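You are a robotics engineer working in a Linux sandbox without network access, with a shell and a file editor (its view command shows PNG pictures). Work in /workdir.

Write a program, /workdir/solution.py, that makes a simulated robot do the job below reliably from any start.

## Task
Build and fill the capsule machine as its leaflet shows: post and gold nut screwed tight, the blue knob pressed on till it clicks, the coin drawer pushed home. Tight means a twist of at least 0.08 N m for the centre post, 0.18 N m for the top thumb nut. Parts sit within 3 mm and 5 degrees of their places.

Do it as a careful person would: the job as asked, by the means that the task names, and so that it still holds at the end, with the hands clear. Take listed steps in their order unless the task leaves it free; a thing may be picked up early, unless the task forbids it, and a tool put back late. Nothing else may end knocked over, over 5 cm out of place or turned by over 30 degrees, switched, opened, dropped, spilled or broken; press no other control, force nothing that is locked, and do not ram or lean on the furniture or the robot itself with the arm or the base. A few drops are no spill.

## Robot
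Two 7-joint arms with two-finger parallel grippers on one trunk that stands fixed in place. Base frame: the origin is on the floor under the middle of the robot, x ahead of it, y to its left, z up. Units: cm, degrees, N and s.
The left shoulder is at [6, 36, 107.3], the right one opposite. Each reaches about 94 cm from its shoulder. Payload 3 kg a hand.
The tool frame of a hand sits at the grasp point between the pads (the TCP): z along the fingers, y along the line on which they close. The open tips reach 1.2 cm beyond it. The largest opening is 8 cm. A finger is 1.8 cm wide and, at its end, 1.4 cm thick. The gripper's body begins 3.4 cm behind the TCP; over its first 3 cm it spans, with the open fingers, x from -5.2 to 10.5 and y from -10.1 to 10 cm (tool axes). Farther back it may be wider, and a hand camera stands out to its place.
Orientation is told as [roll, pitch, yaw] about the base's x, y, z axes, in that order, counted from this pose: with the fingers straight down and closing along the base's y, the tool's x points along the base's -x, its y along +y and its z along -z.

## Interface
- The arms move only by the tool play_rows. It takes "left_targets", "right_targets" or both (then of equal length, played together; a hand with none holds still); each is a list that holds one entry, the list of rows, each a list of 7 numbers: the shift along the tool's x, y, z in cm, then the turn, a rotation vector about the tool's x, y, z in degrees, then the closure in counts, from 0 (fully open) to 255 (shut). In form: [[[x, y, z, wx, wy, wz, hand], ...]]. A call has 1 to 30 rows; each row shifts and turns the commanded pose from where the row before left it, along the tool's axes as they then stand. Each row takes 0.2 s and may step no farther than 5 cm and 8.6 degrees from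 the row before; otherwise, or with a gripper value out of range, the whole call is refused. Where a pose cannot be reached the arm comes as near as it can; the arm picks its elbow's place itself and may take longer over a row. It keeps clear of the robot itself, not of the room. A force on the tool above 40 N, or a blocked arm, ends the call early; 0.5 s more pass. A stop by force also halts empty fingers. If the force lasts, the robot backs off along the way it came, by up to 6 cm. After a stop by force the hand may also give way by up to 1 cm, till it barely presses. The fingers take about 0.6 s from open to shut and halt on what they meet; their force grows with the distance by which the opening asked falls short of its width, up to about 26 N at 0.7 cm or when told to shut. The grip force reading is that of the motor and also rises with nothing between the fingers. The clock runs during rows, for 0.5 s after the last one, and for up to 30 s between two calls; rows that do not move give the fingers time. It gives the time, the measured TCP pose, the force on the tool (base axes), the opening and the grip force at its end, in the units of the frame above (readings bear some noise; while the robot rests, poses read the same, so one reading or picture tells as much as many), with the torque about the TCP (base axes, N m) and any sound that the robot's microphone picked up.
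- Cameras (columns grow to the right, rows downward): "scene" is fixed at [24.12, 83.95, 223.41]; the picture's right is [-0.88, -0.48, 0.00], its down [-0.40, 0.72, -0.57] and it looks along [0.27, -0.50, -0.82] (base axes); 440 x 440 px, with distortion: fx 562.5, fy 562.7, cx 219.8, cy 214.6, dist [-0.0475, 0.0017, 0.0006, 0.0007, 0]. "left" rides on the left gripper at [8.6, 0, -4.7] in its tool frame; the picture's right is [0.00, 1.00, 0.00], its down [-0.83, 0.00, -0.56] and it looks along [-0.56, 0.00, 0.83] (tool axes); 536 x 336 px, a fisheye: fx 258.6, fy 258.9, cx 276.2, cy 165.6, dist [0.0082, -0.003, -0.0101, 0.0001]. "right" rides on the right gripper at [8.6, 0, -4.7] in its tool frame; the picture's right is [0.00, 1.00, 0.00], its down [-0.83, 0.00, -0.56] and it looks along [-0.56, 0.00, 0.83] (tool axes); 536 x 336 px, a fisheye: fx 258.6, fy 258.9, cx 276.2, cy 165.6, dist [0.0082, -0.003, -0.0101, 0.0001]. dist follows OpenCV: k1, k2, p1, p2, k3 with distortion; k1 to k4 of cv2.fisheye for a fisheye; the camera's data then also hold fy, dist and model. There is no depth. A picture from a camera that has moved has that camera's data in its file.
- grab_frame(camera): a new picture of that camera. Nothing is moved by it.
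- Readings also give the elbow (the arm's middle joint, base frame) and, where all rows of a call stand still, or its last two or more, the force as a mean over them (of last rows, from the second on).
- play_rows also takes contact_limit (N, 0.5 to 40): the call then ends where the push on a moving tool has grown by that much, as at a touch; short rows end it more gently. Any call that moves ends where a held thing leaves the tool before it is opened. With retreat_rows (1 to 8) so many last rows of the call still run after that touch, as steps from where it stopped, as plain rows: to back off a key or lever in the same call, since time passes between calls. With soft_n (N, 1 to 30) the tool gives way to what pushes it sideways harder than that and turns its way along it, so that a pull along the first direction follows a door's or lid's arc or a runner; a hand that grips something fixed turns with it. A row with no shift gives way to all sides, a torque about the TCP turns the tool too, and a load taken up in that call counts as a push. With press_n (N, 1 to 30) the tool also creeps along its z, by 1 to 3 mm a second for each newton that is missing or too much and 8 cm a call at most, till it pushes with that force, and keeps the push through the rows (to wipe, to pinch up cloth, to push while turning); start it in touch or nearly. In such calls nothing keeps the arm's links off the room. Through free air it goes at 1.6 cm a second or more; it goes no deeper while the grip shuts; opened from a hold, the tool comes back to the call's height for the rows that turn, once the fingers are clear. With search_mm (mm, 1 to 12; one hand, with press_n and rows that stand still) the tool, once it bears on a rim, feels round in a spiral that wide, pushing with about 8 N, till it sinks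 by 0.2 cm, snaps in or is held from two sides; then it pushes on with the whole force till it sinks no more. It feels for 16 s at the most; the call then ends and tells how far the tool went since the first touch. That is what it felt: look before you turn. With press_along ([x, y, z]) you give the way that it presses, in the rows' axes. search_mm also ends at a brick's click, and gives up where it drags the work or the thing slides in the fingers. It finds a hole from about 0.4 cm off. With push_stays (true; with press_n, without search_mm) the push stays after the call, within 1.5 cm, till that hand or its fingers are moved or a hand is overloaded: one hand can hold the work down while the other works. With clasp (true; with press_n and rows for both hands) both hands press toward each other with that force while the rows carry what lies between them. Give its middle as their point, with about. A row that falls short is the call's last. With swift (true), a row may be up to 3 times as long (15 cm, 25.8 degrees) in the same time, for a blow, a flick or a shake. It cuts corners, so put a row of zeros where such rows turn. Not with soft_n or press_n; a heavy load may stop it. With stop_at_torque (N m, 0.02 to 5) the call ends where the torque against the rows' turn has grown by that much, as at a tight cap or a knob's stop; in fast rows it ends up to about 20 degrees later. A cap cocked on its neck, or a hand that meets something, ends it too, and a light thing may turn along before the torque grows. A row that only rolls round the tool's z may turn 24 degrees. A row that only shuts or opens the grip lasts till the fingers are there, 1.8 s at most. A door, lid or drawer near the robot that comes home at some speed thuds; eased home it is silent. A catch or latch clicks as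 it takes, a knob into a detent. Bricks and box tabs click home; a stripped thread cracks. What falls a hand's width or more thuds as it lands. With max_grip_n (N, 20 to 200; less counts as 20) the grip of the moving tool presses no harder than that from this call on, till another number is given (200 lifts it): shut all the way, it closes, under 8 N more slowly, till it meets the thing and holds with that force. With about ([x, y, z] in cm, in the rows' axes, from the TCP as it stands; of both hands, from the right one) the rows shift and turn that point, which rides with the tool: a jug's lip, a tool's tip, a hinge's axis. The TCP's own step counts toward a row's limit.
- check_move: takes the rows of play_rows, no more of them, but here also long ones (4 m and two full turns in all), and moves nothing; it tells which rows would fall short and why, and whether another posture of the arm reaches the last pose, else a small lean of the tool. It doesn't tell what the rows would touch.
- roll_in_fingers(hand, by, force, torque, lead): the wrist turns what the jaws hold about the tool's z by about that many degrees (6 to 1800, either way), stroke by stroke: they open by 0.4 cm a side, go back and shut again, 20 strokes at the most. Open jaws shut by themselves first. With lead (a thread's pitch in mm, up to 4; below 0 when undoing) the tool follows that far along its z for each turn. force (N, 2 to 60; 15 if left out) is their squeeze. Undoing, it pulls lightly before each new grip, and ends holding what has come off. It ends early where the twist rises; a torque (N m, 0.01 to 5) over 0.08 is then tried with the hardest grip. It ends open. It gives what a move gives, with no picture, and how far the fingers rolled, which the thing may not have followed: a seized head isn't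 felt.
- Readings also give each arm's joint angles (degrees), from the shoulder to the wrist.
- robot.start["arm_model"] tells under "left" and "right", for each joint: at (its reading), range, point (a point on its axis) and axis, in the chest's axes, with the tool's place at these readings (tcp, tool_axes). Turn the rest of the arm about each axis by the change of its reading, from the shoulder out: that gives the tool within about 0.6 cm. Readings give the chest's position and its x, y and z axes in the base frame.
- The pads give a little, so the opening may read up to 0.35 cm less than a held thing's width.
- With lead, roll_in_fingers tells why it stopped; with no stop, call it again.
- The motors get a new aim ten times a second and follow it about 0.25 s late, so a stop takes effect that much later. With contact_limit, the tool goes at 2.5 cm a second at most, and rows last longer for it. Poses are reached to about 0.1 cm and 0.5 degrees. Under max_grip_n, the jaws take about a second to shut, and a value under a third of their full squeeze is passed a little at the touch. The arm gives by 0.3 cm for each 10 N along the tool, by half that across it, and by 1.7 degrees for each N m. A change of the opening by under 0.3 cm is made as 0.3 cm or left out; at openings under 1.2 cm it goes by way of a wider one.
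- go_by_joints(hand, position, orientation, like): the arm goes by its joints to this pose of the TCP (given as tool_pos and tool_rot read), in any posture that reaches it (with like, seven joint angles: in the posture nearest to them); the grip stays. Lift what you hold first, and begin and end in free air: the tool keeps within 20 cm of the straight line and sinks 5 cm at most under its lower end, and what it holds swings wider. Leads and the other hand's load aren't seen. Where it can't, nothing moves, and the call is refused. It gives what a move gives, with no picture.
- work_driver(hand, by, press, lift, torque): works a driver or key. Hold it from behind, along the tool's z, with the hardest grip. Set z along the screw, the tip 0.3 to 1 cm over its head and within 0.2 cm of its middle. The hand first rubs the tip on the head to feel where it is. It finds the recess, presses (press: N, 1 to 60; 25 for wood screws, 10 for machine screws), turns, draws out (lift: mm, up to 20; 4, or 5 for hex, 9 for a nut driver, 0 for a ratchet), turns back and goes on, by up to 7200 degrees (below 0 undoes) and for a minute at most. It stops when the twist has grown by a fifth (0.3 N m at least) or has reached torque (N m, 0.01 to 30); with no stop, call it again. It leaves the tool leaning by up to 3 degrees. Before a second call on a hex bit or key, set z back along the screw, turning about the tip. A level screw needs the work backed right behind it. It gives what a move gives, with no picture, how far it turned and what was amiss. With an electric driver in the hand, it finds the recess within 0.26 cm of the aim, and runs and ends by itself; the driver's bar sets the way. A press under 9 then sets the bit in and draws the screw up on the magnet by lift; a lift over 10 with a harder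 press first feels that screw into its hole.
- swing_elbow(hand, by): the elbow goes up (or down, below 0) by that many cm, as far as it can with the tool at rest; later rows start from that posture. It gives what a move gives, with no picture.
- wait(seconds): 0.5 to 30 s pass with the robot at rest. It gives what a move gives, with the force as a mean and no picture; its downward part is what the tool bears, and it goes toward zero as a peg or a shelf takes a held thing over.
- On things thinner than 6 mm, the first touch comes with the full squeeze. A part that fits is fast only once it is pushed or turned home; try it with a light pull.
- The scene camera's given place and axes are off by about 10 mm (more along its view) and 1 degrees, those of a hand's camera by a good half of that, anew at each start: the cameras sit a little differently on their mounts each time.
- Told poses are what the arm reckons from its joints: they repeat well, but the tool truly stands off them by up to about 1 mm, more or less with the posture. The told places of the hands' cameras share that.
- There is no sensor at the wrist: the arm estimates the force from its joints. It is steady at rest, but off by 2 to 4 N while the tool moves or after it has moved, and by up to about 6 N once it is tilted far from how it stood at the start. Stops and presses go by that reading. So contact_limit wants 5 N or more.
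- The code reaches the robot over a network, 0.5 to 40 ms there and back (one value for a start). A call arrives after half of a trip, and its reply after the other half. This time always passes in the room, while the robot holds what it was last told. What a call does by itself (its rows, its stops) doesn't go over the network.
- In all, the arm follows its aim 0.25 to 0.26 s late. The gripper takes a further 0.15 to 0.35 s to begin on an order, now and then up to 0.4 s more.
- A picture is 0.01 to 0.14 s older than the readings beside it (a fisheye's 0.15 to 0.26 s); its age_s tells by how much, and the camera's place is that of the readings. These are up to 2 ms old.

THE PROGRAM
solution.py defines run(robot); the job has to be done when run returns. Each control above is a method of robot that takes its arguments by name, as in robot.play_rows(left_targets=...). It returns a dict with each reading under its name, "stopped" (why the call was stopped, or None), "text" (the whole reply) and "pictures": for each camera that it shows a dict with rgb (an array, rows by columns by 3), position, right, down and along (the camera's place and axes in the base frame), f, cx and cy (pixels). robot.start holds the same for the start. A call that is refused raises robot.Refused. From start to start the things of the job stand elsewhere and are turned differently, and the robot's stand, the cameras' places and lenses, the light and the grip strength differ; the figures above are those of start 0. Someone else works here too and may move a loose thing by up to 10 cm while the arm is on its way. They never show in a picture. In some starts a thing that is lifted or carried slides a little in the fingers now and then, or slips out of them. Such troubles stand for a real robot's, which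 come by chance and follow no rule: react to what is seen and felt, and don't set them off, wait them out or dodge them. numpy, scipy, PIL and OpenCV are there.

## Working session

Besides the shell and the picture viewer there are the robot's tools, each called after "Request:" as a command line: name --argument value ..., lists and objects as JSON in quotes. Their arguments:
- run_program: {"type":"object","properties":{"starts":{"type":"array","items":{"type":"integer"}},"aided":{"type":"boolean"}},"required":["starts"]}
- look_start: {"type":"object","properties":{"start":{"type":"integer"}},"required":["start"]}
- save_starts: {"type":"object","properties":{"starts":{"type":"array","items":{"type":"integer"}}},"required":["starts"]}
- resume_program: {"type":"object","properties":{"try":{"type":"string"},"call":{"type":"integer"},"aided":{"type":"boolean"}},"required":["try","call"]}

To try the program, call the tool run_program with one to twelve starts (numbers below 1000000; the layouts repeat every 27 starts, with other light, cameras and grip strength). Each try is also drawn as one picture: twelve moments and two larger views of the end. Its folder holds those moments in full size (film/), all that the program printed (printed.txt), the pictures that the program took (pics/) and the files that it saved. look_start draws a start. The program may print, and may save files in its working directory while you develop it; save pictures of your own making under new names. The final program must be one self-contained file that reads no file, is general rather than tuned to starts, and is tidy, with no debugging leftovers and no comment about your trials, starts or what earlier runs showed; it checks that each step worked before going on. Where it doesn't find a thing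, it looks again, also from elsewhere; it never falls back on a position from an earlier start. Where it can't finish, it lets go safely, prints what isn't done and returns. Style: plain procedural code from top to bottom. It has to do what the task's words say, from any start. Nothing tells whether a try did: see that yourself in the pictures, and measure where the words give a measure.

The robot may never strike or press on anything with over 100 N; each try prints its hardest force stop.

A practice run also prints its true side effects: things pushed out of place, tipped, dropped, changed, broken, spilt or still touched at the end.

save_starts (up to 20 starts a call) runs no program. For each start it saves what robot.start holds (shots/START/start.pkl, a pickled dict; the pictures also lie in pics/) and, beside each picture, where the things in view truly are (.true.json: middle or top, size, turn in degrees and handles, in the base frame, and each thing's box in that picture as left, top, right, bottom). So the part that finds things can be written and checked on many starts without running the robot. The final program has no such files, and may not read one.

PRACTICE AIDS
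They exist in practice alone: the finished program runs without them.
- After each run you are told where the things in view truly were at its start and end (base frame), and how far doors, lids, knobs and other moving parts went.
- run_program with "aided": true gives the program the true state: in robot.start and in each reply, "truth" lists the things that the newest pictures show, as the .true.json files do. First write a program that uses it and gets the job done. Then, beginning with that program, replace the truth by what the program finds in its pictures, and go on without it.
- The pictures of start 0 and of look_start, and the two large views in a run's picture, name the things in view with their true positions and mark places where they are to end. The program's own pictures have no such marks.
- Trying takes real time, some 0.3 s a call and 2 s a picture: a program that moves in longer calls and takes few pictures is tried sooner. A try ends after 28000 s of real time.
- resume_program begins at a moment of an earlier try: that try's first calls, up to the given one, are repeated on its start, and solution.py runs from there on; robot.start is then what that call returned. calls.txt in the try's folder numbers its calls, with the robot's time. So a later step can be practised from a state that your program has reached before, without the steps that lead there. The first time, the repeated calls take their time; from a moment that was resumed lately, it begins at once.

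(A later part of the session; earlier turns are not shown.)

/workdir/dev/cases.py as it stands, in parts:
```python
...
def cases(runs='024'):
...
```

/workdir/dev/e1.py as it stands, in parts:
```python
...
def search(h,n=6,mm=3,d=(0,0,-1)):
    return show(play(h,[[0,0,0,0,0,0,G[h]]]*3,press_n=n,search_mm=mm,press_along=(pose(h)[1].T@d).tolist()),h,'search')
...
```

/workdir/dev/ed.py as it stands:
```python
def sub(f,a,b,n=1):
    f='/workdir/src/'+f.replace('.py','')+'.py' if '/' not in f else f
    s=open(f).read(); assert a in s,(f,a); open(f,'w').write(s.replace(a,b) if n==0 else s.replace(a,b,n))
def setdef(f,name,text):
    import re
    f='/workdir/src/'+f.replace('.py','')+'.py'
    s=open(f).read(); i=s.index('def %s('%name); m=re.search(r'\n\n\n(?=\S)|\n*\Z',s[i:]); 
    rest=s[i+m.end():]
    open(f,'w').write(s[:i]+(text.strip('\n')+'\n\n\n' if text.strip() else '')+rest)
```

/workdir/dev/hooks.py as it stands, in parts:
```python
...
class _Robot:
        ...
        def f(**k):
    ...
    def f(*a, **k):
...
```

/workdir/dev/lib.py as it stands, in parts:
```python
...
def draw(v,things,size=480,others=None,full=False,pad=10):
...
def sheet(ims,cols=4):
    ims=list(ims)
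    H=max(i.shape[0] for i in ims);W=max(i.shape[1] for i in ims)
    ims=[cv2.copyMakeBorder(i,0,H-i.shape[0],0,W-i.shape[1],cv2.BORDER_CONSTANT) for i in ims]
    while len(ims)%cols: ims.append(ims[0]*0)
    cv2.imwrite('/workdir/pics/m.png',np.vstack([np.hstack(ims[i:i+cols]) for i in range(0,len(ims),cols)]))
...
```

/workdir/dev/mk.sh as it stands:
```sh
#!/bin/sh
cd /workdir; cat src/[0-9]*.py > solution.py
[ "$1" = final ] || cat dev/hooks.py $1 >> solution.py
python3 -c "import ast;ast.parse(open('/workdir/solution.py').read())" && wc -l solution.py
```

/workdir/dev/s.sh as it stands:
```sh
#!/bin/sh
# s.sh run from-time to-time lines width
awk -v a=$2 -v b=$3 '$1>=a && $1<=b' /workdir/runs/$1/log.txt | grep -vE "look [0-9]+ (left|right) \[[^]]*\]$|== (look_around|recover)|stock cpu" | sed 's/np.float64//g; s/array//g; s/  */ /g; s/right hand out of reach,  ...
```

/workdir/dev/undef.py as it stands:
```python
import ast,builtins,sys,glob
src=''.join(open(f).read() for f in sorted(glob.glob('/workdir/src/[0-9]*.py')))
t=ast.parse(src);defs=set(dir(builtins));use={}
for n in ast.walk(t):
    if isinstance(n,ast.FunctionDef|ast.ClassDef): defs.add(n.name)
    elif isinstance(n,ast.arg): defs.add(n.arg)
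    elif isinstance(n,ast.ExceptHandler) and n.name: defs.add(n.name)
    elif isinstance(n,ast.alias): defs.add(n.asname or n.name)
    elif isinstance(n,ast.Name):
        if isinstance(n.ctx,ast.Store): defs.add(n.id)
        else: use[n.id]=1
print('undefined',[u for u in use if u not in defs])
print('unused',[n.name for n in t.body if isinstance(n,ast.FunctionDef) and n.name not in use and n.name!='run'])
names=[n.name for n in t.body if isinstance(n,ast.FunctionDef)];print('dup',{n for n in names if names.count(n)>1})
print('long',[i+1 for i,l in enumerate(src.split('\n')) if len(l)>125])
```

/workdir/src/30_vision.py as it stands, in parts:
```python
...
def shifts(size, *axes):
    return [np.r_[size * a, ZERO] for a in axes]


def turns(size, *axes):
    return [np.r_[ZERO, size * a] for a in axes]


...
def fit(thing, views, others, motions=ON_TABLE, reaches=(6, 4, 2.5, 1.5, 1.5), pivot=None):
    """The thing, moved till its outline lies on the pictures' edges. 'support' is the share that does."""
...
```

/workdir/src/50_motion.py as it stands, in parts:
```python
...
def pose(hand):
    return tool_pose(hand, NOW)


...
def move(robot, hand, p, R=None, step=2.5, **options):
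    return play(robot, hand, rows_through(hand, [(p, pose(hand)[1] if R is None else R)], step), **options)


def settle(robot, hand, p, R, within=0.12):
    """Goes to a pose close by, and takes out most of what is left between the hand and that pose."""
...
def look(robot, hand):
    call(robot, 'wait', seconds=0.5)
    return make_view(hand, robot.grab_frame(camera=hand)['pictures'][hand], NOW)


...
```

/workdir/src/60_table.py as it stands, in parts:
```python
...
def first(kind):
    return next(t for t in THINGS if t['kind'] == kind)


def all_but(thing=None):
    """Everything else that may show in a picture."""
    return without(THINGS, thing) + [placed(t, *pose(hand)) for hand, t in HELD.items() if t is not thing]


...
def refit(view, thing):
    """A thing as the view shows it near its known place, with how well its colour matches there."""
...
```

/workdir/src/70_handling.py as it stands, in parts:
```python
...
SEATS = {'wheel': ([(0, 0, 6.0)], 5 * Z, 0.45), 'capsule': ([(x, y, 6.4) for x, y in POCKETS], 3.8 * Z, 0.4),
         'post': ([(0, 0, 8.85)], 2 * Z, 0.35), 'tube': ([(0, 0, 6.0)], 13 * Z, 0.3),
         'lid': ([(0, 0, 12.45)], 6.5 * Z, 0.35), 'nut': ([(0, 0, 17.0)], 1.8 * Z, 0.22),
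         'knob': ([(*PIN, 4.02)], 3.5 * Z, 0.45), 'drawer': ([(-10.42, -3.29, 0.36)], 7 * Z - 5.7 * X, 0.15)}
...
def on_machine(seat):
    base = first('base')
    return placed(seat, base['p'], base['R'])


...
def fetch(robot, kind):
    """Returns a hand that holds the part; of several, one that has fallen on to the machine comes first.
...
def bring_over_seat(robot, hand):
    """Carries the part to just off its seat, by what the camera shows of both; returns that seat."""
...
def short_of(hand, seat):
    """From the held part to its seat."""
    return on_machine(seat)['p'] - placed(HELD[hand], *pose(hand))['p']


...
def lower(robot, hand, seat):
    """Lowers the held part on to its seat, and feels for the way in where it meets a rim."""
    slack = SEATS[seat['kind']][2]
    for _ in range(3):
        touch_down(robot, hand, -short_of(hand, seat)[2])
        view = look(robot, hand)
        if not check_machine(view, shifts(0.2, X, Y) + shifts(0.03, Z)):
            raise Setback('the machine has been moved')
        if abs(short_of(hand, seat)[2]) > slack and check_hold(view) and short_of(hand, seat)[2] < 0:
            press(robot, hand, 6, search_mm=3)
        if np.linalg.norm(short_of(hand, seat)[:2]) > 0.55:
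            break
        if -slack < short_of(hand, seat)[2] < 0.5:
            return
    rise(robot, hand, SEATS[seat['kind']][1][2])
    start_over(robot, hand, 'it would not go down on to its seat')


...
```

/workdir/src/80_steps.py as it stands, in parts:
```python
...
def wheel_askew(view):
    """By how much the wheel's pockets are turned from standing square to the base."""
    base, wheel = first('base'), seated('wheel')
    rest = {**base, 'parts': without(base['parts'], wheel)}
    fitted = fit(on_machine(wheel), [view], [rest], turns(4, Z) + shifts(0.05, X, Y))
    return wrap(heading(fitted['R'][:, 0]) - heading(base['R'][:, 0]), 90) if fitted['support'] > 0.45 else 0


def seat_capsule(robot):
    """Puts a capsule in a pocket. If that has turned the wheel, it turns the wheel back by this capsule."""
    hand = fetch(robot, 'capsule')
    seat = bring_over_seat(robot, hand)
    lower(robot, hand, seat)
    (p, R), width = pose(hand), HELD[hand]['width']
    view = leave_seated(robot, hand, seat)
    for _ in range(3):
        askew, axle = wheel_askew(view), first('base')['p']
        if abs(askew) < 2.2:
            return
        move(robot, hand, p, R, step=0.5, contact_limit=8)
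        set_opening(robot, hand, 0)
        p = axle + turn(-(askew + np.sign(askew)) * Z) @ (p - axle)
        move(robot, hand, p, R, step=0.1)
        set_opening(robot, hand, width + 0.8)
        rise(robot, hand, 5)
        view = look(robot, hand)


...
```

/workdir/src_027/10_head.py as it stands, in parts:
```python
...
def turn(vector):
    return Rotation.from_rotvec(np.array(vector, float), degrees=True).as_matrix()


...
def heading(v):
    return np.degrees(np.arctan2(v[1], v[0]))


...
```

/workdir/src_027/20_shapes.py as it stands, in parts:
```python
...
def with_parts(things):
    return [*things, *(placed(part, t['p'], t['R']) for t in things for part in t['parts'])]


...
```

Request:
resume_program --try "027_start18" --call 137 --aided true

```text
start 18: the program ran to its end; ended at 694 s after 195 calls; force stops 0; side effects: none; picture: runs/028_start18/film.png
truly, at the start (base frame, cm): capsule machine base middle [76.7, -6.6, 78.8], turned -86.0 degrees; capsule wheel middle [65.5, 10.6, 75.2], turned -67.0 degrees; ring capsule middle [61.5, -4.1, 75.7], turned 141.0 degrees; ring capsule middle [71.2, -21.7, 75.7], turned 174.0 degrees; ring capsule middle [69.8, -26.6, 75.7], turned 96.0 degrees; ring capsule middle [58.9, -23.5, 75.7], turned 176.0 degrees; hopper tube middle [78.6, 23.8, 77.6], turned -90.0 degrees; hopper lid middle [82.6, -23.6, 75.9], turned -92.0 degrees; coin drawer middle [64.5, 25.2, 74.9], turned -113.0 degrees; centre post middle [91.0, 27.8, 78.9], turned -76.0 degrees; top thumb nut middle [81.7, 9.8, 74.9], turned -58.0 degrees; turn knob middle [78.6, 36.7, 74.9], turned -103.0 degrees; tall wire hoop middle [79.0, 42.6, 80.3], turned 0.0 degrees; low wire hoop middle [79.0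, 46.1, 78.5], turned 0.0 degrees; tall wire hoop middle [79.0, 50.2, 80.3], turned 0.0 degrees; hoop block middle [79.0, 48.0, 75.0], turned -90.0 degrees
truly, at the end (base frame, cm): capsule machine base middle [74.7, -7.1, 78.8], turned -86.0 degrees; capsule wheel middle [77.8, -6.9, 81.2], turned -85.0 degrees; ring capsule middle [75.3, -4.7, 82.1], turned 40.0 degrees; ring capsule middle [80.0, -4.3, 82.1], turned 93.0 degrees; ring capsule middle [80.4, -9.1, 82.1], turned 170.0 degrees; ring capsule middle [75.6, -9.5, 82.1], turned -134.0 degrees; hopper tube middle [78.6, 23.8, 77.6], turned -90.0 degrees; hopper lid middle [82.6, -23.6, 75.9], turned -92.0 degrees; coin drawer middle [64.5, 25.2, 74.9], turned -113.0 degrees; centre post middle [77.8, -6.9, 87.0], turned -102.0 degrees; top thumb nut middle [81.7, 9.8, 74.9], turned -58.0 degrees; turn knob middle [78.6, 36.7, 74.9], turned -103.0 degrees; tall wire hoop middle [79.0, 42.6, 80.3], turned 0.0 degrees; low wire hoop middle [79.0, 46.1, 78.5], turned 0.0 degrees; tall wire hoop middle [79.0, 50.2, 80.3], turned 0.0 degrees; hoop block middle [79.0, 48.0, 75.0], turned -90.0 degrees
```

```bash
cd /workdir; head -34 runs/028_start18/log.txt | sed 's/np.float64//g; s/array//g; s/  */ /g' | cut -c1-170
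```

```text
 202.5 #138 == seat_capsule
 212.7 #142 plan base chute [88.7 -7.26 74. ] right yaw 6 tilt 20 room 2.0 cpu 0.4
 219.3 #146 look 1 right [79.16 -2.57 84.67]
 219.3 #146 refit base sup 0.82 seen 251 match 0.77 moved [0.04 0.14 0. ] err [ 0. 0.03 -0.02] dyaw 0
 220.4 #148 play right {'contact_limit': 8} [79.15, -2.45, 77.54] F [0.3, -2.3, 1.2] M [0.23, 0.09, 0.13] w 2.85
 224.9 #151 look 2 right [79.14 -2.44 77.58] held err [ 0.01 0.02 -0.01] dyaw 0
 224.9 #151 held w 0.90 seems [-0.01 0.06 -0.07] sup 0.85/102 err [ 0.01 0.02 -0.01] dyaw 0
 233.1 #158 look 3 right [72.26 -4.27 82.62]
 233.1 #158 refit base sup 0.79 seen 218 match 0.79 moved [0.1 0.03 0. ] err [ 0.05 0.01 -0.02] dyaw -0
 233.1 #159 plan base chute [82.08 -8.83 74. ] right yaw 7 tilt 10 room 2.0 cpu 0.4
 238.5 #163 look 4 right [72.52 -4.18 84.62]
 238.5 #163 refit base sup 0.84 seen 248 match 0.81 moved [-0.03 -0.02 0. ] err [ 0.02 -0.01 -0.02] dyaw -0
 239.6 #165 play right {'contact_limit': 8} [72.4, -4.19, 77.61] F [0.4, -0.1, 0.6] M [0.0, 0.15, 0.16] w 2.9
 244.1 #168 look 5 right [72.4 -4.21 77.67] held err [ 0.02 -0.02 -0.02] dyaw -0
 244.1 #168 held w 0.88 seems [ 0. 0.04 -0.07] sup 0.83/101 err [ 0.02 -0.02 -0.02] dyaw -0
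 252.3 #175 look 6 right [67.84 -1.47 82.53]
 252.3 #175 refit base sup 0.80 seen 232 match 0.80 moved [0.06 0.01 0. ] err [ 0.04 0.07 -0.02] dyaw 0
 252.3 #176 plan capsule [ 69.76 -26.61 74. ] right yaw 75 tilt -10 room 2.0 cpu 3.8
 262.1 #180 look 7 right [ 69.81 -26.61 83.51]
 262.1 #180 refit capsule sup 0.94 seen 53 match 0.94 moved [-0.03 0.04 0. ] err [-0.08 0.03 0.03]
 263.1 #182 play right {'contact_limit': 8} [69.76, -26.61, 76.39] F [1.0, 0.7, 0.5] M [-0.1, 0.23, 0.04] w 4.59
 267.9 #185 look 8 right [ 69.75 -26.62 76.44] held err [-0.04 0.02 -0.07]
 267.9 #185 held w 2.61 seems [-0.01 0.05 -0.06] sup 0.82/34 err [-0.04 0.02 -0.07]
 273.6 #189 look 9 right [80.37 -8.56 86.59] held err [ 0.03 -0.04 -0.02]
 273.6 #189 refit base sup 0.83 seen 145 match 0.89 moved [-0. -0.08 0. ] err [ 0.04 -0. -0.02] dyaw 0
 274.5 #190 over seat [ 2.4 -2.4 6.4] yaw 156
 274.5 #191 play right {'contact_limit': 6} [80.47, -8.56, 83.27] F [0.6, -0.8, -1.0] M [0.13, 0.23, -0.09] w 2.6 stopped in row 11 (right hand): the force on the tool ch
 278.3 #193 look 10 right [80.47 -8.55 83.36] held err [-0.07 -0.03 -0.05] tilt 0/1
 278.3 #193 machine sup 0.86/104
 278.3 #194 play right {'press_n': 6, 'search_mm': 3} [80.34, -8.86, 82.76] F [1.9, 1.5, 7.8] M [-0.05, 0.1, 0.05] w 2.6 the right tool went since the first touch: [-0.15
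 296.0 #194 lowered; short [0.1 0.24 0.02]
 299.7 #198 look 11 right [80.34 -8.94 87.46]
 299.7 #198 !sits not err [0.25 0.18 0.03]
 301.8 #201 look 12 right [80.31 -8.93 91.47]
```

```bash
cd /workdir && sed -n 35,70p runs/028_start18/log.txt | sed 's/np.float64//g; s/array//g; s/  */ /g' | cut -c1-170; grep -h "askew" runs/027_start18/log.txt | head -3; cat > /tmp/a.py <<'EOF'
exec(open('/tmp/cases.py').read())
for n in (1,3,6,9,10,11,12):
    v=LD('028_start18',n); print(n,tr(v,'wheel'),tr(v,'base'))
EOF
python3 /tmp/a.py
```

```text
 301.8 #201 seated capsule err [0.22 0.23 0.03] | base err [-0.04 -0.05 -0.02] dyaw -0
 301.8 #201 askew -4.5 sup 0.82
 301.8 #202 play right {'contact_limit': 8} [80.41, -8.92, 82.81] F [-0.6, 0.0, 1.0] M [-0.03, 0.13, 0.09] w 3.41
 311.8 #208 look 13 right [80.51 -8.67 87.77]
 311.8 #208 askew -4.0 sup 0.85
 311.8 #209 play right {'contact_limit': 8} [80.48, -8.56, 82.73] F [-0.1, -0.1, 1.2] M [-0.03, 0.02, 0.11] w 3.41
 320.2 #215 look 14 right [80.76 -8.44 87.9 ]
 320.2 #215 askew 3.4 sup 0.87
 320.2 #216 play right {'contact_limit': 8} [80.65, -8.36, 82.77] F [0.2, -0.2, 0.8] M [0.11, 0.09, -0.06] w 3.41
 329.1 #222 look 15 right [80.6 -8.6 87.8]
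 329.1 #222 == seat_capsule
 329.1 #223 plan capsule [ 71.13 -21.7 74. ] right yaw 120 tilt 10 room 2.0 cpu 1.6
 335.8 #227 look 16 right [ 71.13 -21.67 83.49]
 335.8 #227 refit capsule sup 0.92 seen 53 match 0.85 moved [-0.07 0.04 0. ] err [-0.14 0.04 0.03]
 336.9 #229 play right {'contact_limit': 8} [71.04, -21.71, 76.39] F [1.0, -1.0, 0.1] M [0.17, 0.23, 0.05] w 4.6
 342.1 #232 look 17 right [ 71.11 -21.66 76.5 ] held err [-0.01 -0.04 -0.07]
 342.1 #232 held w 2.64 seems [-0.04 0.06 -0.11] sup 0.89/37 err [-0.01 -0.04 -0.07]
 347.3 #236 look 18 right [80.03 -3.94 86.68] held err [-0.06 -0.01 0.01] tilt 0/1
 347.3 #236 refit base sup 0.87 seen 142 match 0.91 moved [-0.06 0.04 0. ] err [-0.1 -0.01 -0.02] dyaw -0
 349.1 #238 over seat [2.4 2.4 6.4] yaw 51
 349.1 #239 play right {'contact_limit': 6} [79.97, -3.8, 83.39] F [0.7, 0.2, -1.4] M [0.08, 0.14, -0.06] w 2.59 stopped in row 10 (right hand): the force on the tool cha
 352.7 #241 look 19 right [79.98 -3.8 83.45] held err [-0.01 0.03 -0.02] tilt 0/1
 352.7 #241 machine sup 0.86/111
 352.7 #242 play right {'press_n': 6, 'search_mm': 3} [79.87, -4.01, 82.82] F [0.3, -1.6, -0.1] M [0.15, 0.16, -0.03] w 2.59 the right tool went since the first touch: [-
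 360.1 #242 lowered; short [0.08 0.21 0.02]
 363.6 #246 look 20 right [79.86 -4. 87.88]
 363.6 #246 seated capsule err [-0.04 -0.17 0.03] | base err [-0.05 0.03 -0.02] dyaw 0
 363.6 #246 askew 1.1 sup 0.71
 363.6 #246 == seat_part post
 369.8 #248 plan post [90.95 27.7 74.5 ] left yaw -165 tilt -30 room 2.0 cpu 2.0
 378.0 #252 look 21 left [90.88 27.72 89.6 ]
 378.0 #252 refit post sup 0.81 seen 59 match 0.74 moved [-0.05 0.05 0. ] err [-0.11 -0.05 0.05]
 378.0 #252 refit tube sup 1.00 seen 43 match 0.85 moved [-0.04 -0.04 0. ] err [-0.05 -0.02 0. ]
 379.1 #254 play left {'contact_limit': 8} [90.89, 27.8, 82.42] F [3.1, -0.8, 1.1] M [0.1, 0.19, -0.02] w 2.51
 383.6 #257 look 22 left [90.89 27.79 82.59] held err [ 0. -0.14 0.05]
 383.6 #257 held w 0.52 seems [0.02 0.01 0.05] sup 0.53/19 err [ 0. -0.14 0.05]
 168.0 #114   askew -1.3 sup 0.86
 202.5 #138   askew -2.1 sup 0.86
1 [([88.7, -7.1, 81.2], -85.0, 0)] [([85.6, -7.5, 78.8], -84.0, 0)]
3 [([82.1, -8.8, 81.2], -84.0, 0)] [([78.9, -9.2, 78.8], -83.0, 0)]
6 [([77.7, -6.4, 81.2], -85.0, 0)] [([74.6, -6.8, 78.8], -84.0, 0)]
9 [([77.7, -6.4, 81.2], -85.0, 0)] [([74.6, -6.8, 78.8], -84.0, 0)]
10 [([77.8, -6.4, 81.2], -84.0, 0)] [([74.6, -6.8, 78.8], -84.0, 0)]
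11 [([77.9, -6.4, 81.2], -89.0, 0)] [([74.8, -6.7, 78.8], -84.0, 0)]
12 [([77.9, -6.4, 81.2], -89.0, 0)] [([74.8, -6.7, 78.8], -84.0, 0)]
```

```bash
cd /workdir && for s in 14 15 16 17 19 20 22 23; do echo "-- $s"; grep -E '!|search_mm|go_b|== stand' runs/027_start$s/log.txt | sed 's/np.float64//g; s/array//g; s/  */ /g' | cut -c1-75 | head -14; done
```

```text
-- 14
 589.0 #272 !locate False
 931.4 #381 play left {'press_n': 6, 'search_mm': 3} [64.37, -7.66, 79.87] 
-- 15
 115.9 #69 play left {'press_n': 6, 'search_mm': 3} [74.56, -6.68, 82.61] F
 162.5 #84 !! Setback in shut_on the fingers did not close on it as they sh
 756.6 #348 play left {'press_n': 6, 'search_mm': 3} [76.25, -1.49, 86.58] 
1081.5 #439 play left {'press_n': 6, 'search_mm': 3} [65.08, -9.56, 79.72] 
-- 16
 228.9 #141 play right {'press_n': 6, 'search_mm': 3} [73.94, -3.13, 82.73]
-- 17
 208.3 #127 play right {'press_n': 6, 'search_mm': 3} [74.62, -4.3, 82.8] F
 597.0 #322 play left {'press_n': 6, 'search_mm': 3} [78.06, -0.22, 86.52] 
 903.6 #411 play left {'press_n': 6, 'search_mm': 3} [68.74, -10.31, 79.71]
-- 19
 118.8 #67 play right {'press_n': 6, 'search_mm': 3} [74.93, -5.82, 82.45] 
 881.1 #360 play left {'press_n': 6, 'search_mm': 3} [65.55, -9.46, 79.82] 
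-- 20
 95.2 #52 !locate False
 237.4 #144 play right {'press_n': 6, 'search_mm': 3} [73.61, -2.75, 82.77]
 249.2 #148 !sits not 
 285.7 #177 play right {'press_n': 6, 'search_mm': 3} [78.58, -3.47, 82.68]
 296.2 #178 == stand_aside right
 307.6 #187 !! Setback in lower it would not go down on to its seat
 335.1 #211 play right {'press_n': 6, 'search_mm': 3} [78.41, -3.47, 82.78]
 349.1 #215 !sits not 
-- 22
 130.7 #75 !! Setback in shut_on the fingers did not close on it as they sh
1036.7 #556 play left {'press_n': 6, 'search_mm': 3} [67.72, -11.37, 79.66]
-- 23
 142.8 #80 !slid 
 148.7 #87 play left {'press_n': 6, 'search_mm': 3} [71.27, -7.69, 83.22] F
1117.3 #597 play left {'press_n': 6, 'search_mm': 3} [61.89, -11.79, 79.71]
```

```bash
cd /workdir && dev/s.sh 027_start20 225 375 50 200 | grep -v "plan\|held w"; dev/s.sh 027_start15 150 200 14 150; dev/s.sh 027_start22 118 160 14 150
```

```text
 227.0 #135 look 33 right [ 67.99 -22.11 76.43] held 
 232.7 #139 look 34 right [73.91 -2.64 86.57] held 
 232.7 #139 refit base sup 0.62 seen 198 match 0.92 moved [-0.07 -0.07 0. ] 
 233.7 #140 over seat [-2.4 2.4 6.4] yaw 117
 233.7 #141 play right {'contact_limit': 6} [73.84, -2.72, 83.36] F [0.9, -0.1, 2.1] M [0.06, 0.12, -0.08] w 2.65 stopped in row 11 (right hand): the force on the tool changed by as much as was asked;
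 237.4 #143 look 35 right [73.84 -2.72 83.43] held 
 237.4 #143 machine sup 0.91/169
 237.4 #144 play right {'press_n': 6, 'search_mm': 3} [73.61, -2.75, 82.77] F [-1.6, 0.8, 2.1] M [-0.02, -0.15, -0.06] w 2.65 the right tool went since the first touch: [-0.3, -0.03, 0.01] stopped in 
 245.6 #144 lowered; short [0.2 0.07 0. ]
 249.2 #148 !sits not 
 251.2 #151 seated capsule | base 
 251.2 #151 askew 5.0 sup 0.85
 251.2 #152 play right {'contact_limit': 8} [73.6, -2.71, 82.68] F [0.6, 1.3, 3.3] M [-0.24, -0.03, -0.14] w 3.44
 261.4 #158 askew -0.3 sup 0.82
 261.4 #158 == seat_capsule
 269.9 #163 refit capsule sup 0.83 seen 54 match 0.93 moved [0.09 0.17 0. ] 
 271.0 #165 play right {'contact_limit': 8} [69.69, -15.66, 76.35] F [1.9, 0.5, 1.6] M [-0.1, 0.16, -0.01] w 4.65
 275.9 #168 look 40 right [ 69.7 -15.66 76.42] held 
 280.8 #172 look 41 right [78.44 -2.81 86.58] held 
 280.8 #172 refit base sup 0.67 seen 165 match 0.91 moved [0.03 0.04 0. ] 
 281.8 #173 over seat [2.4 2.4 6.4] yaw 41
 281.8 #174 play right {'contact_limit': 6} [78.63, -2.85, 83.23] F [0.6, 3.6, 1.3] M [-0.35, -0.1, -0.08] w 2.65 stopped in row 11 (right hand): the force on the tool changed by as much as was asked;
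 285.7 #176 look 42 right [78.63 -2.86 83.29] held 
 285.7 #176 machine sup 0.78/129
 285.7 #177 play right {'press_n': 6, 'search_mm': 3} [78.58, -3.47, 82.68] F [0.5, 0.5, 4.1] M [-0.16, 0.07, -0.13] w 2.65 the right tool went since the first touch: [-0.07, -0.62, -0.01] stopped in 
 296.2 #178 == stand_aside right
 301.6 #182 look 43 right [ 62.08 -22.03 79.44] held 
 301.6 #183 play right {'contact_limit': 6} [62.15, -21.95, 76.23] F [0.1, 0.7, 2.4] M [-0.01, -0.04, -0.15] w 2.63 stopped in row 9 (right hand): the force on the tool changed by as much as was asked
 307.6 #187 refit capsule sup 0.89 seen 54 match 0.92 moved [-0.08 -0.02 0. ] 
 307.6 #187 !! Setback in lower it would not go down on to its seat
 310.0 #189 == seat_capsule
 317.3 #194 refit capsule sup 0.94 seen 54 match 0.93 moved [-0.05 0.03 0. ] 
 318.3 #196 play right {'contact_limit': 8} [62.01, -21.97, 76.35] F [0.0, 1.4, 3.3] M [-0.19, -0.11, -0.06] w 4.63
 322.8 #199 look 46 right [ 62.01 -21.97 76.41] held 
 328.1 #203 look 47 right [78.46 -2.73 86.51] held 
 328.1 #203 refit base sup 0.65 seen 148 match 0.91 moved [-0.42 -0.25 0. ] 
 331.4 #207 over seat [2.4 2.4 6.4] yaw 40
 331.4 #208 play right {'contact_limit': 6} [78.12, -3.14, 83.57] F [1.6, 2.9, 3.4] M [-0.35, 0.05, -0.09] w 2.65 stopped in row 10 (right hand): the force on the tool changed by as much as was asked;
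 335.1 #210 look 48 right [78.11 -3.13 83.63] held 
 335.1 #210 machine sup 0.79/134
 335.1 #211 play right {'press_n': 6, 'search_mm': 3} [78.41, -3.47, 82.78] F [0.3, 2.9, 2.9] M [-0.3, 0.02, -0.1] w 2.65 the right tool went since the first touch: [0.31, -0.37, -0.8] stopped in row 
 345.6 #211 lowered; short [-0.31 0.36 -0.03]
 349.1 #215 !sits not 
 351.2 #218 seated capsule | base 
 351.2 #218 askew -8.8 sup 0.88
 156.1 #80 refit capsule sup 0.96 seen 54 match 0.83 moved [-0.01 0.01 0. ] 
 157.3 #82 play right {'contact_limit': 8} [61.72, -25.79, 76.46] F [1.6, 0.2, 0.8] M [0.13, 0.35, 0.13] w 4.59
 162.5 #84 !! Setback in shut_on the fingers did not close on it as they should
 166.5 #89 == seat_capsule
 166.5 #90 plan capsule [ 62.28 -17.74 74. ] right yaw 45 tilt -0 room 2.0 cpu 14.7
 186.7 #94 refit capsule sup 0.93 seen 54 match 0.89 moved [0.03 0.01 0. ] 
 187.9 #96 play right {'contact_limit': 8} [62.32, -17.76, 76.4] F [0.4, -0.4, 1.3] M [0.15, 0.24, 0.16] w 4.59
 192.6 #99 look 24 right [ 62.33 -17.76 76.39] held 
 192.6 #99 held w 2.61 seems [ 0.02 0.03 -0.04] sup 0.86/36 
 197.9 #103 look 25 right [72.09 -8.99 86.57] held 
 197.9 #103 refit base sup 0.87 seen 253 match 0.91 moved [-0.03 -0.12 0. ] 
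 124.6 #71 refit wheel sup 0.89 seen 296 match 0.98 moved [ 0.03 -0.01 0. ] 
 124.6 #71 refit tube sup 0.91 seen 32 match 0.85 moved [0.35 0.18 0. ] 
 125.8 #73 play right {'contact_limit': 8} [66.18, 11.38, 76.41] F [-0.5, -0.9, 1.3] M [0.21, 0.08, 0.1] w 4.2
 130.7 #75 !! Setback in shut_on the fingers did not close on it as they should
 134.1 #79 == draw_base_near
 134.1 #79 == seat_part wheel
 134.1 #80 plan wheel [68.01 5.49 74. ] right yaw -28 tilt -0 room 2.0 cpu 5.2
 147.0 #84 refit wheel sup 0.89 seen 296 match 0.97 moved [ 0.04 -0.02 0. ] 
 148.2 #86 play right {'contact_limit': 8} [68.06, 5.42, 76.5] F [-0.2, -0.5, 0.4] M [0.1, -0.25, 0.04] w 4.2
 152.8 #89 look 22 right [68.06 5.43 76.59] held 
 152.8 #89 held w 2.21 seems [ 0.06 0.04 -0.08] sup 0.86/212 
 157.2 #93 look 23 right [77.15 -7.5 87.59] held 
 157.2 #93 refit base sup 0.91 seen 144 match 0.97 moved [ 0.01 -0.01 0. ] 
 157.2 #93 over seat [0. 0. 6.] yaw -41
```

```bash
cd /workdir && grep -E "calib|refit base|askew|plan capsule|over seat" runs/027_start20/log.txt | head -24 | sed 's/np.float64//g; s/array//g; s/  */ /g' | cut -c1-120; cat > /tmp/a.py <<'EOF'
exec(open('/tmp/cases.py').read())
ims=[]
for n in (34,41,47):
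    v=LD('027_start20',n); b=first('base'); f=refit(v,b); 
    ims.append(draw(v,with_parts([f])[:2],600,all_but(b)+[f],full=True))
    print(n,f['p'],heading(f['R'][:,0]),f['support'])
sheet(ims,3)
EOF
python3 /tmp/a.py
```

```text
 24.5 #16 calib right 0.92 [ 0.38 -0.13 -0.92 0.38 -0.4 -0.28]
 32.4 #22 calib right 0.91 [ 0.34 -0.05 -0.92 0.59 -0.3 -0.46]
 61.5 #38 calib left 0.88 [ 0.11 -0.4 0.72 -0.92 1.18 -0.49]
 72.7 #47 calib left 0.87 [ 0.21 -0.31 0.71 -0.71 0.95 -0.26]
 115.4 #65 refit base sup 0.91 seen 116 match 0.93 moved [ 0.05 -0.01 0. ] 
 118.7 #69 over seat [0. 0. 6.] yaw -19
 144.6 #78 plan capsule [58.66 -6.82 74. ] right yaw -0 tilt -0 room 2.0 cpu 13.5
 162.1 #91 refit base sup 0.80 seen 255 match 0.90 moved [-0.06 -0.08 0. ] 
 163.2 #92 over seat [-2.4 -2.4 6.4] yaw 41
 171.6 #100 askew 0.5 sup 0.80
 171.6 #101 plan capsule [ 60.77 -23.28 74. ] right yaw -0 tilt -0 room 2.0 cpu 7.9
 196.3 #114 refit base sup 0.93 seen 179 match 0.95 moved [ 0.05 -0.03 0. ] 
 198.1 #116 over seat [ 2.4 -2.4 6.4] yaw -33
 206.6 #124 askew -0.7 sup 0.83
 206.6 #125 plan capsule [ 67.94 -22.2 74. ] right yaw 45 tilt -0 room 2.0 cpu 7.5
 232.7 #139 refit base sup 0.62 seen 198 match 0.92 moved [-0.07 -0.07 0. ] 
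 233.7 #140 over seat [-2.4 2.4 6.4] yaw 117
 251.2 #151 askew 5.0 sup 0.85
 261.4 #158 askew -0.3 sup 0.82
 261.4 #159 plan capsule [ 69.53 -15.84 74. ] right yaw 90 tilt 10 room 2.0 cpu 3.9
 280.8 #172 refit base sup 0.67 seen 165 match 0.91 moved [0.03 0.04 0. ] 
 281.8 #173 over seat [2.4 2.4 6.4] yaw 41
 310.0 #190 plan capsule [ 62.05 -21.96 74. ] right yaw 15 tilt 10 room 2.0 cpu 2.9
 328.1 #203 refit base sup 0.65 seen 148 match 0.91 moved [-0.42 -0.25 0. ] 
34 [76.05 -5.23 74.  ] -3.8813733068865774 0.6212121212121212
41 [75.96 -5.05 74.  ] -3.946747446755966 0.6727272727272727
47 [75.55 -5.31 74.  ] -4.1958405423642215 0.6486486486486487
```

View /workdir/pics/m.png

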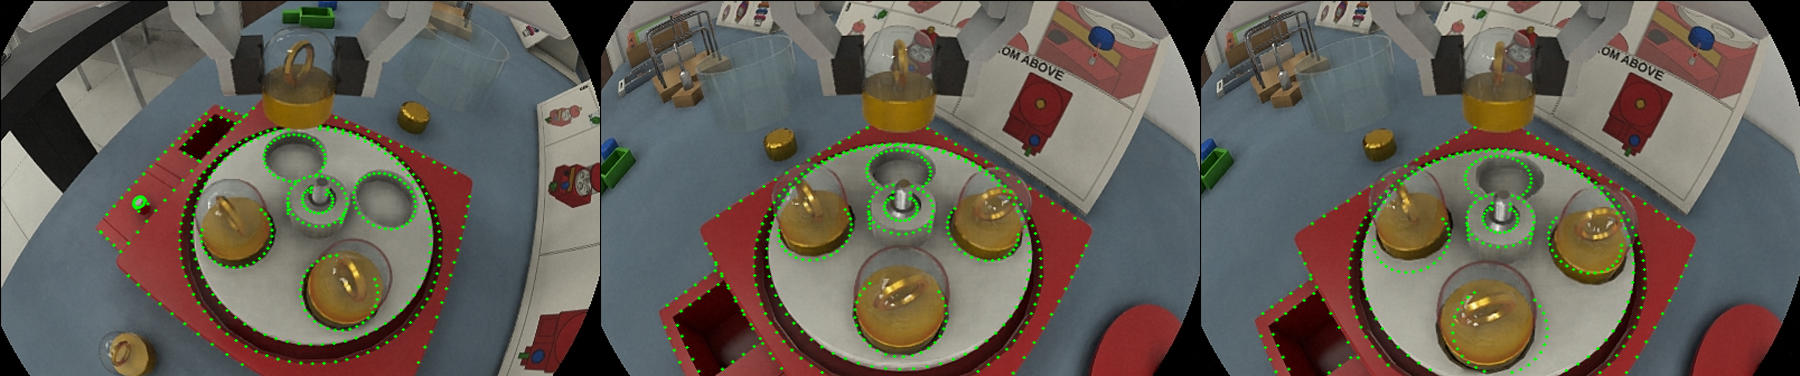

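```bash
cd /workdir && cat > /tmp/e7.py <<'EOF'
exec(open('/workdir/dev/ed.py').read())
sub('70_handling', """    slack = SEATS[seat['kind']][2]
    for _ in range(3):""", """    slack, play_in_seat = SEATS[seat['kind']][2], 1.0 if seat['kind'] == 'capsule' else 0.55
    for _ in range(3):""")
sub('70_handling', "[:2]) > 0.55:\n            break", "[:2]) > play_in_seat:\n            break")
sub('80_steps', '''    """Puts a capsule in a pocket. If that has turned the wheel, it turns the wheel back by this capsule."""
    hand = fetch(robot, 'capsule')
    seat = bring_over_seat(robot, hand)
    lower(robot, hand, seat)
''', '''    """Puts a capsule in a pocket. If the wheel has got turned, it turns the wheel back by this capsule."""
    hand = fetch(robot, 'capsule')
    seat = bring_over_seat(robot, hand)
    pocket = {**seat, 'p': turn(wheel_askew(look(robot, hand)) * Z) @ seat['p']}
    settle(robot, hand, pose(hand)[0] + short_of(hand, pocket) * (X + Y), pose(hand)[1], 0.04)
    lower(robot, hand, pocket)
    if np.linalg.norm(short_of(hand, seat)[:2]) > 0.3:
        move(robot, hand, pose(hand)[0] + short_of(hand, seat) * (X + Y), step=0.1, contact_limit=8)
''')
sub('80_steps', "fitted = fit(on_machine(wheel), [view], [rest], turns(4, Z) + shifts(0.05, X, Y))", "fitted = fit(on_machine(wheel), [view], [rest, *all_but(base)], turns(4, Z) + shifts(0.05, X, Y))")
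EOF
python3 /tmp/e7.py; cat > /tmp/a.py <<'EOF'
exec(open('/tmp/cases.py').read())
for d in sorted(glob.glob('/workdir/runs/02[2367]_*')):
    L=open(d+'/log.txt').read().split('\n'); last=None; out=[]
    for i,l in enumerate(L):
        m=re.search(r' plan (\w+)',l)
        if m: last=m.group(1)
        if '!locate False' in l or 'did not close' in l:
            prev=' '.join(L[max(0,i-14):i])
            if 'DROP' not in prev and 'seek' not in prev: out.append(last+('*' if 'close' in l else '')+l.split()[0].rjust(7))
        if 'held thing left' in l and 'DROP' not in ' '.join(L[max(0,i-3):i]): out.append('SLIP '+last)
    print(d.split('/')[-1].replace('start',''),out[:5])
EOF
python3 /tmp/a.py | grep -v "\[\]" | sed "s/  */ /g; s/'//g"
```

```text
022_10 [wheel* 119.9, wheel 130.4]
022_3 [capsule 249.0]
022_5 [SLIP drawer]
022_6 [SLIP post]
022_7 [wheel* 185.4, wheel 195.6]
022_9 [tube* 523.8, tube* 542.0, tube* 559.8, tube* 577.0, tube* 594.0]
023_12 [capsule 179.3, knob 910.3]
023_29 [tube 739.1]
023_30 [base 91.3]
023_33 [wheel 88.2]
023_7 [SLIP lid, SLIP knob]
026_11 [nut 669.3]
026_29 [capsule 311.4]
026_33 [nut* 861.0]
026_4 [capsule* 325.4]
026_40 [SLIP wheel, capsule 276.6]
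026_7 [knob* 1099.5]
027_14 [tube 589.0]
027_15 [capsule* 162.5]
027_18 [base 98.2, capsule 494.5, SLIP capsule, SLIP capsule, SLIP capsule]
027_20 [wheel 95.2]
027_21 [SLIP post, post 866.6, post 874.4, post* 885.6, post 983.9]
027_22 [wheel* 130.7]
```

```bash
cd /workdir && python3 dev/undef.py; awk 'length>120 {print FILENAME":"FNR": "$0}' src/*.py; dev/mk.sh; cp -r src src_029
```

```text
undefined []
unused []
dup set()
long []
1828 solution.py
```

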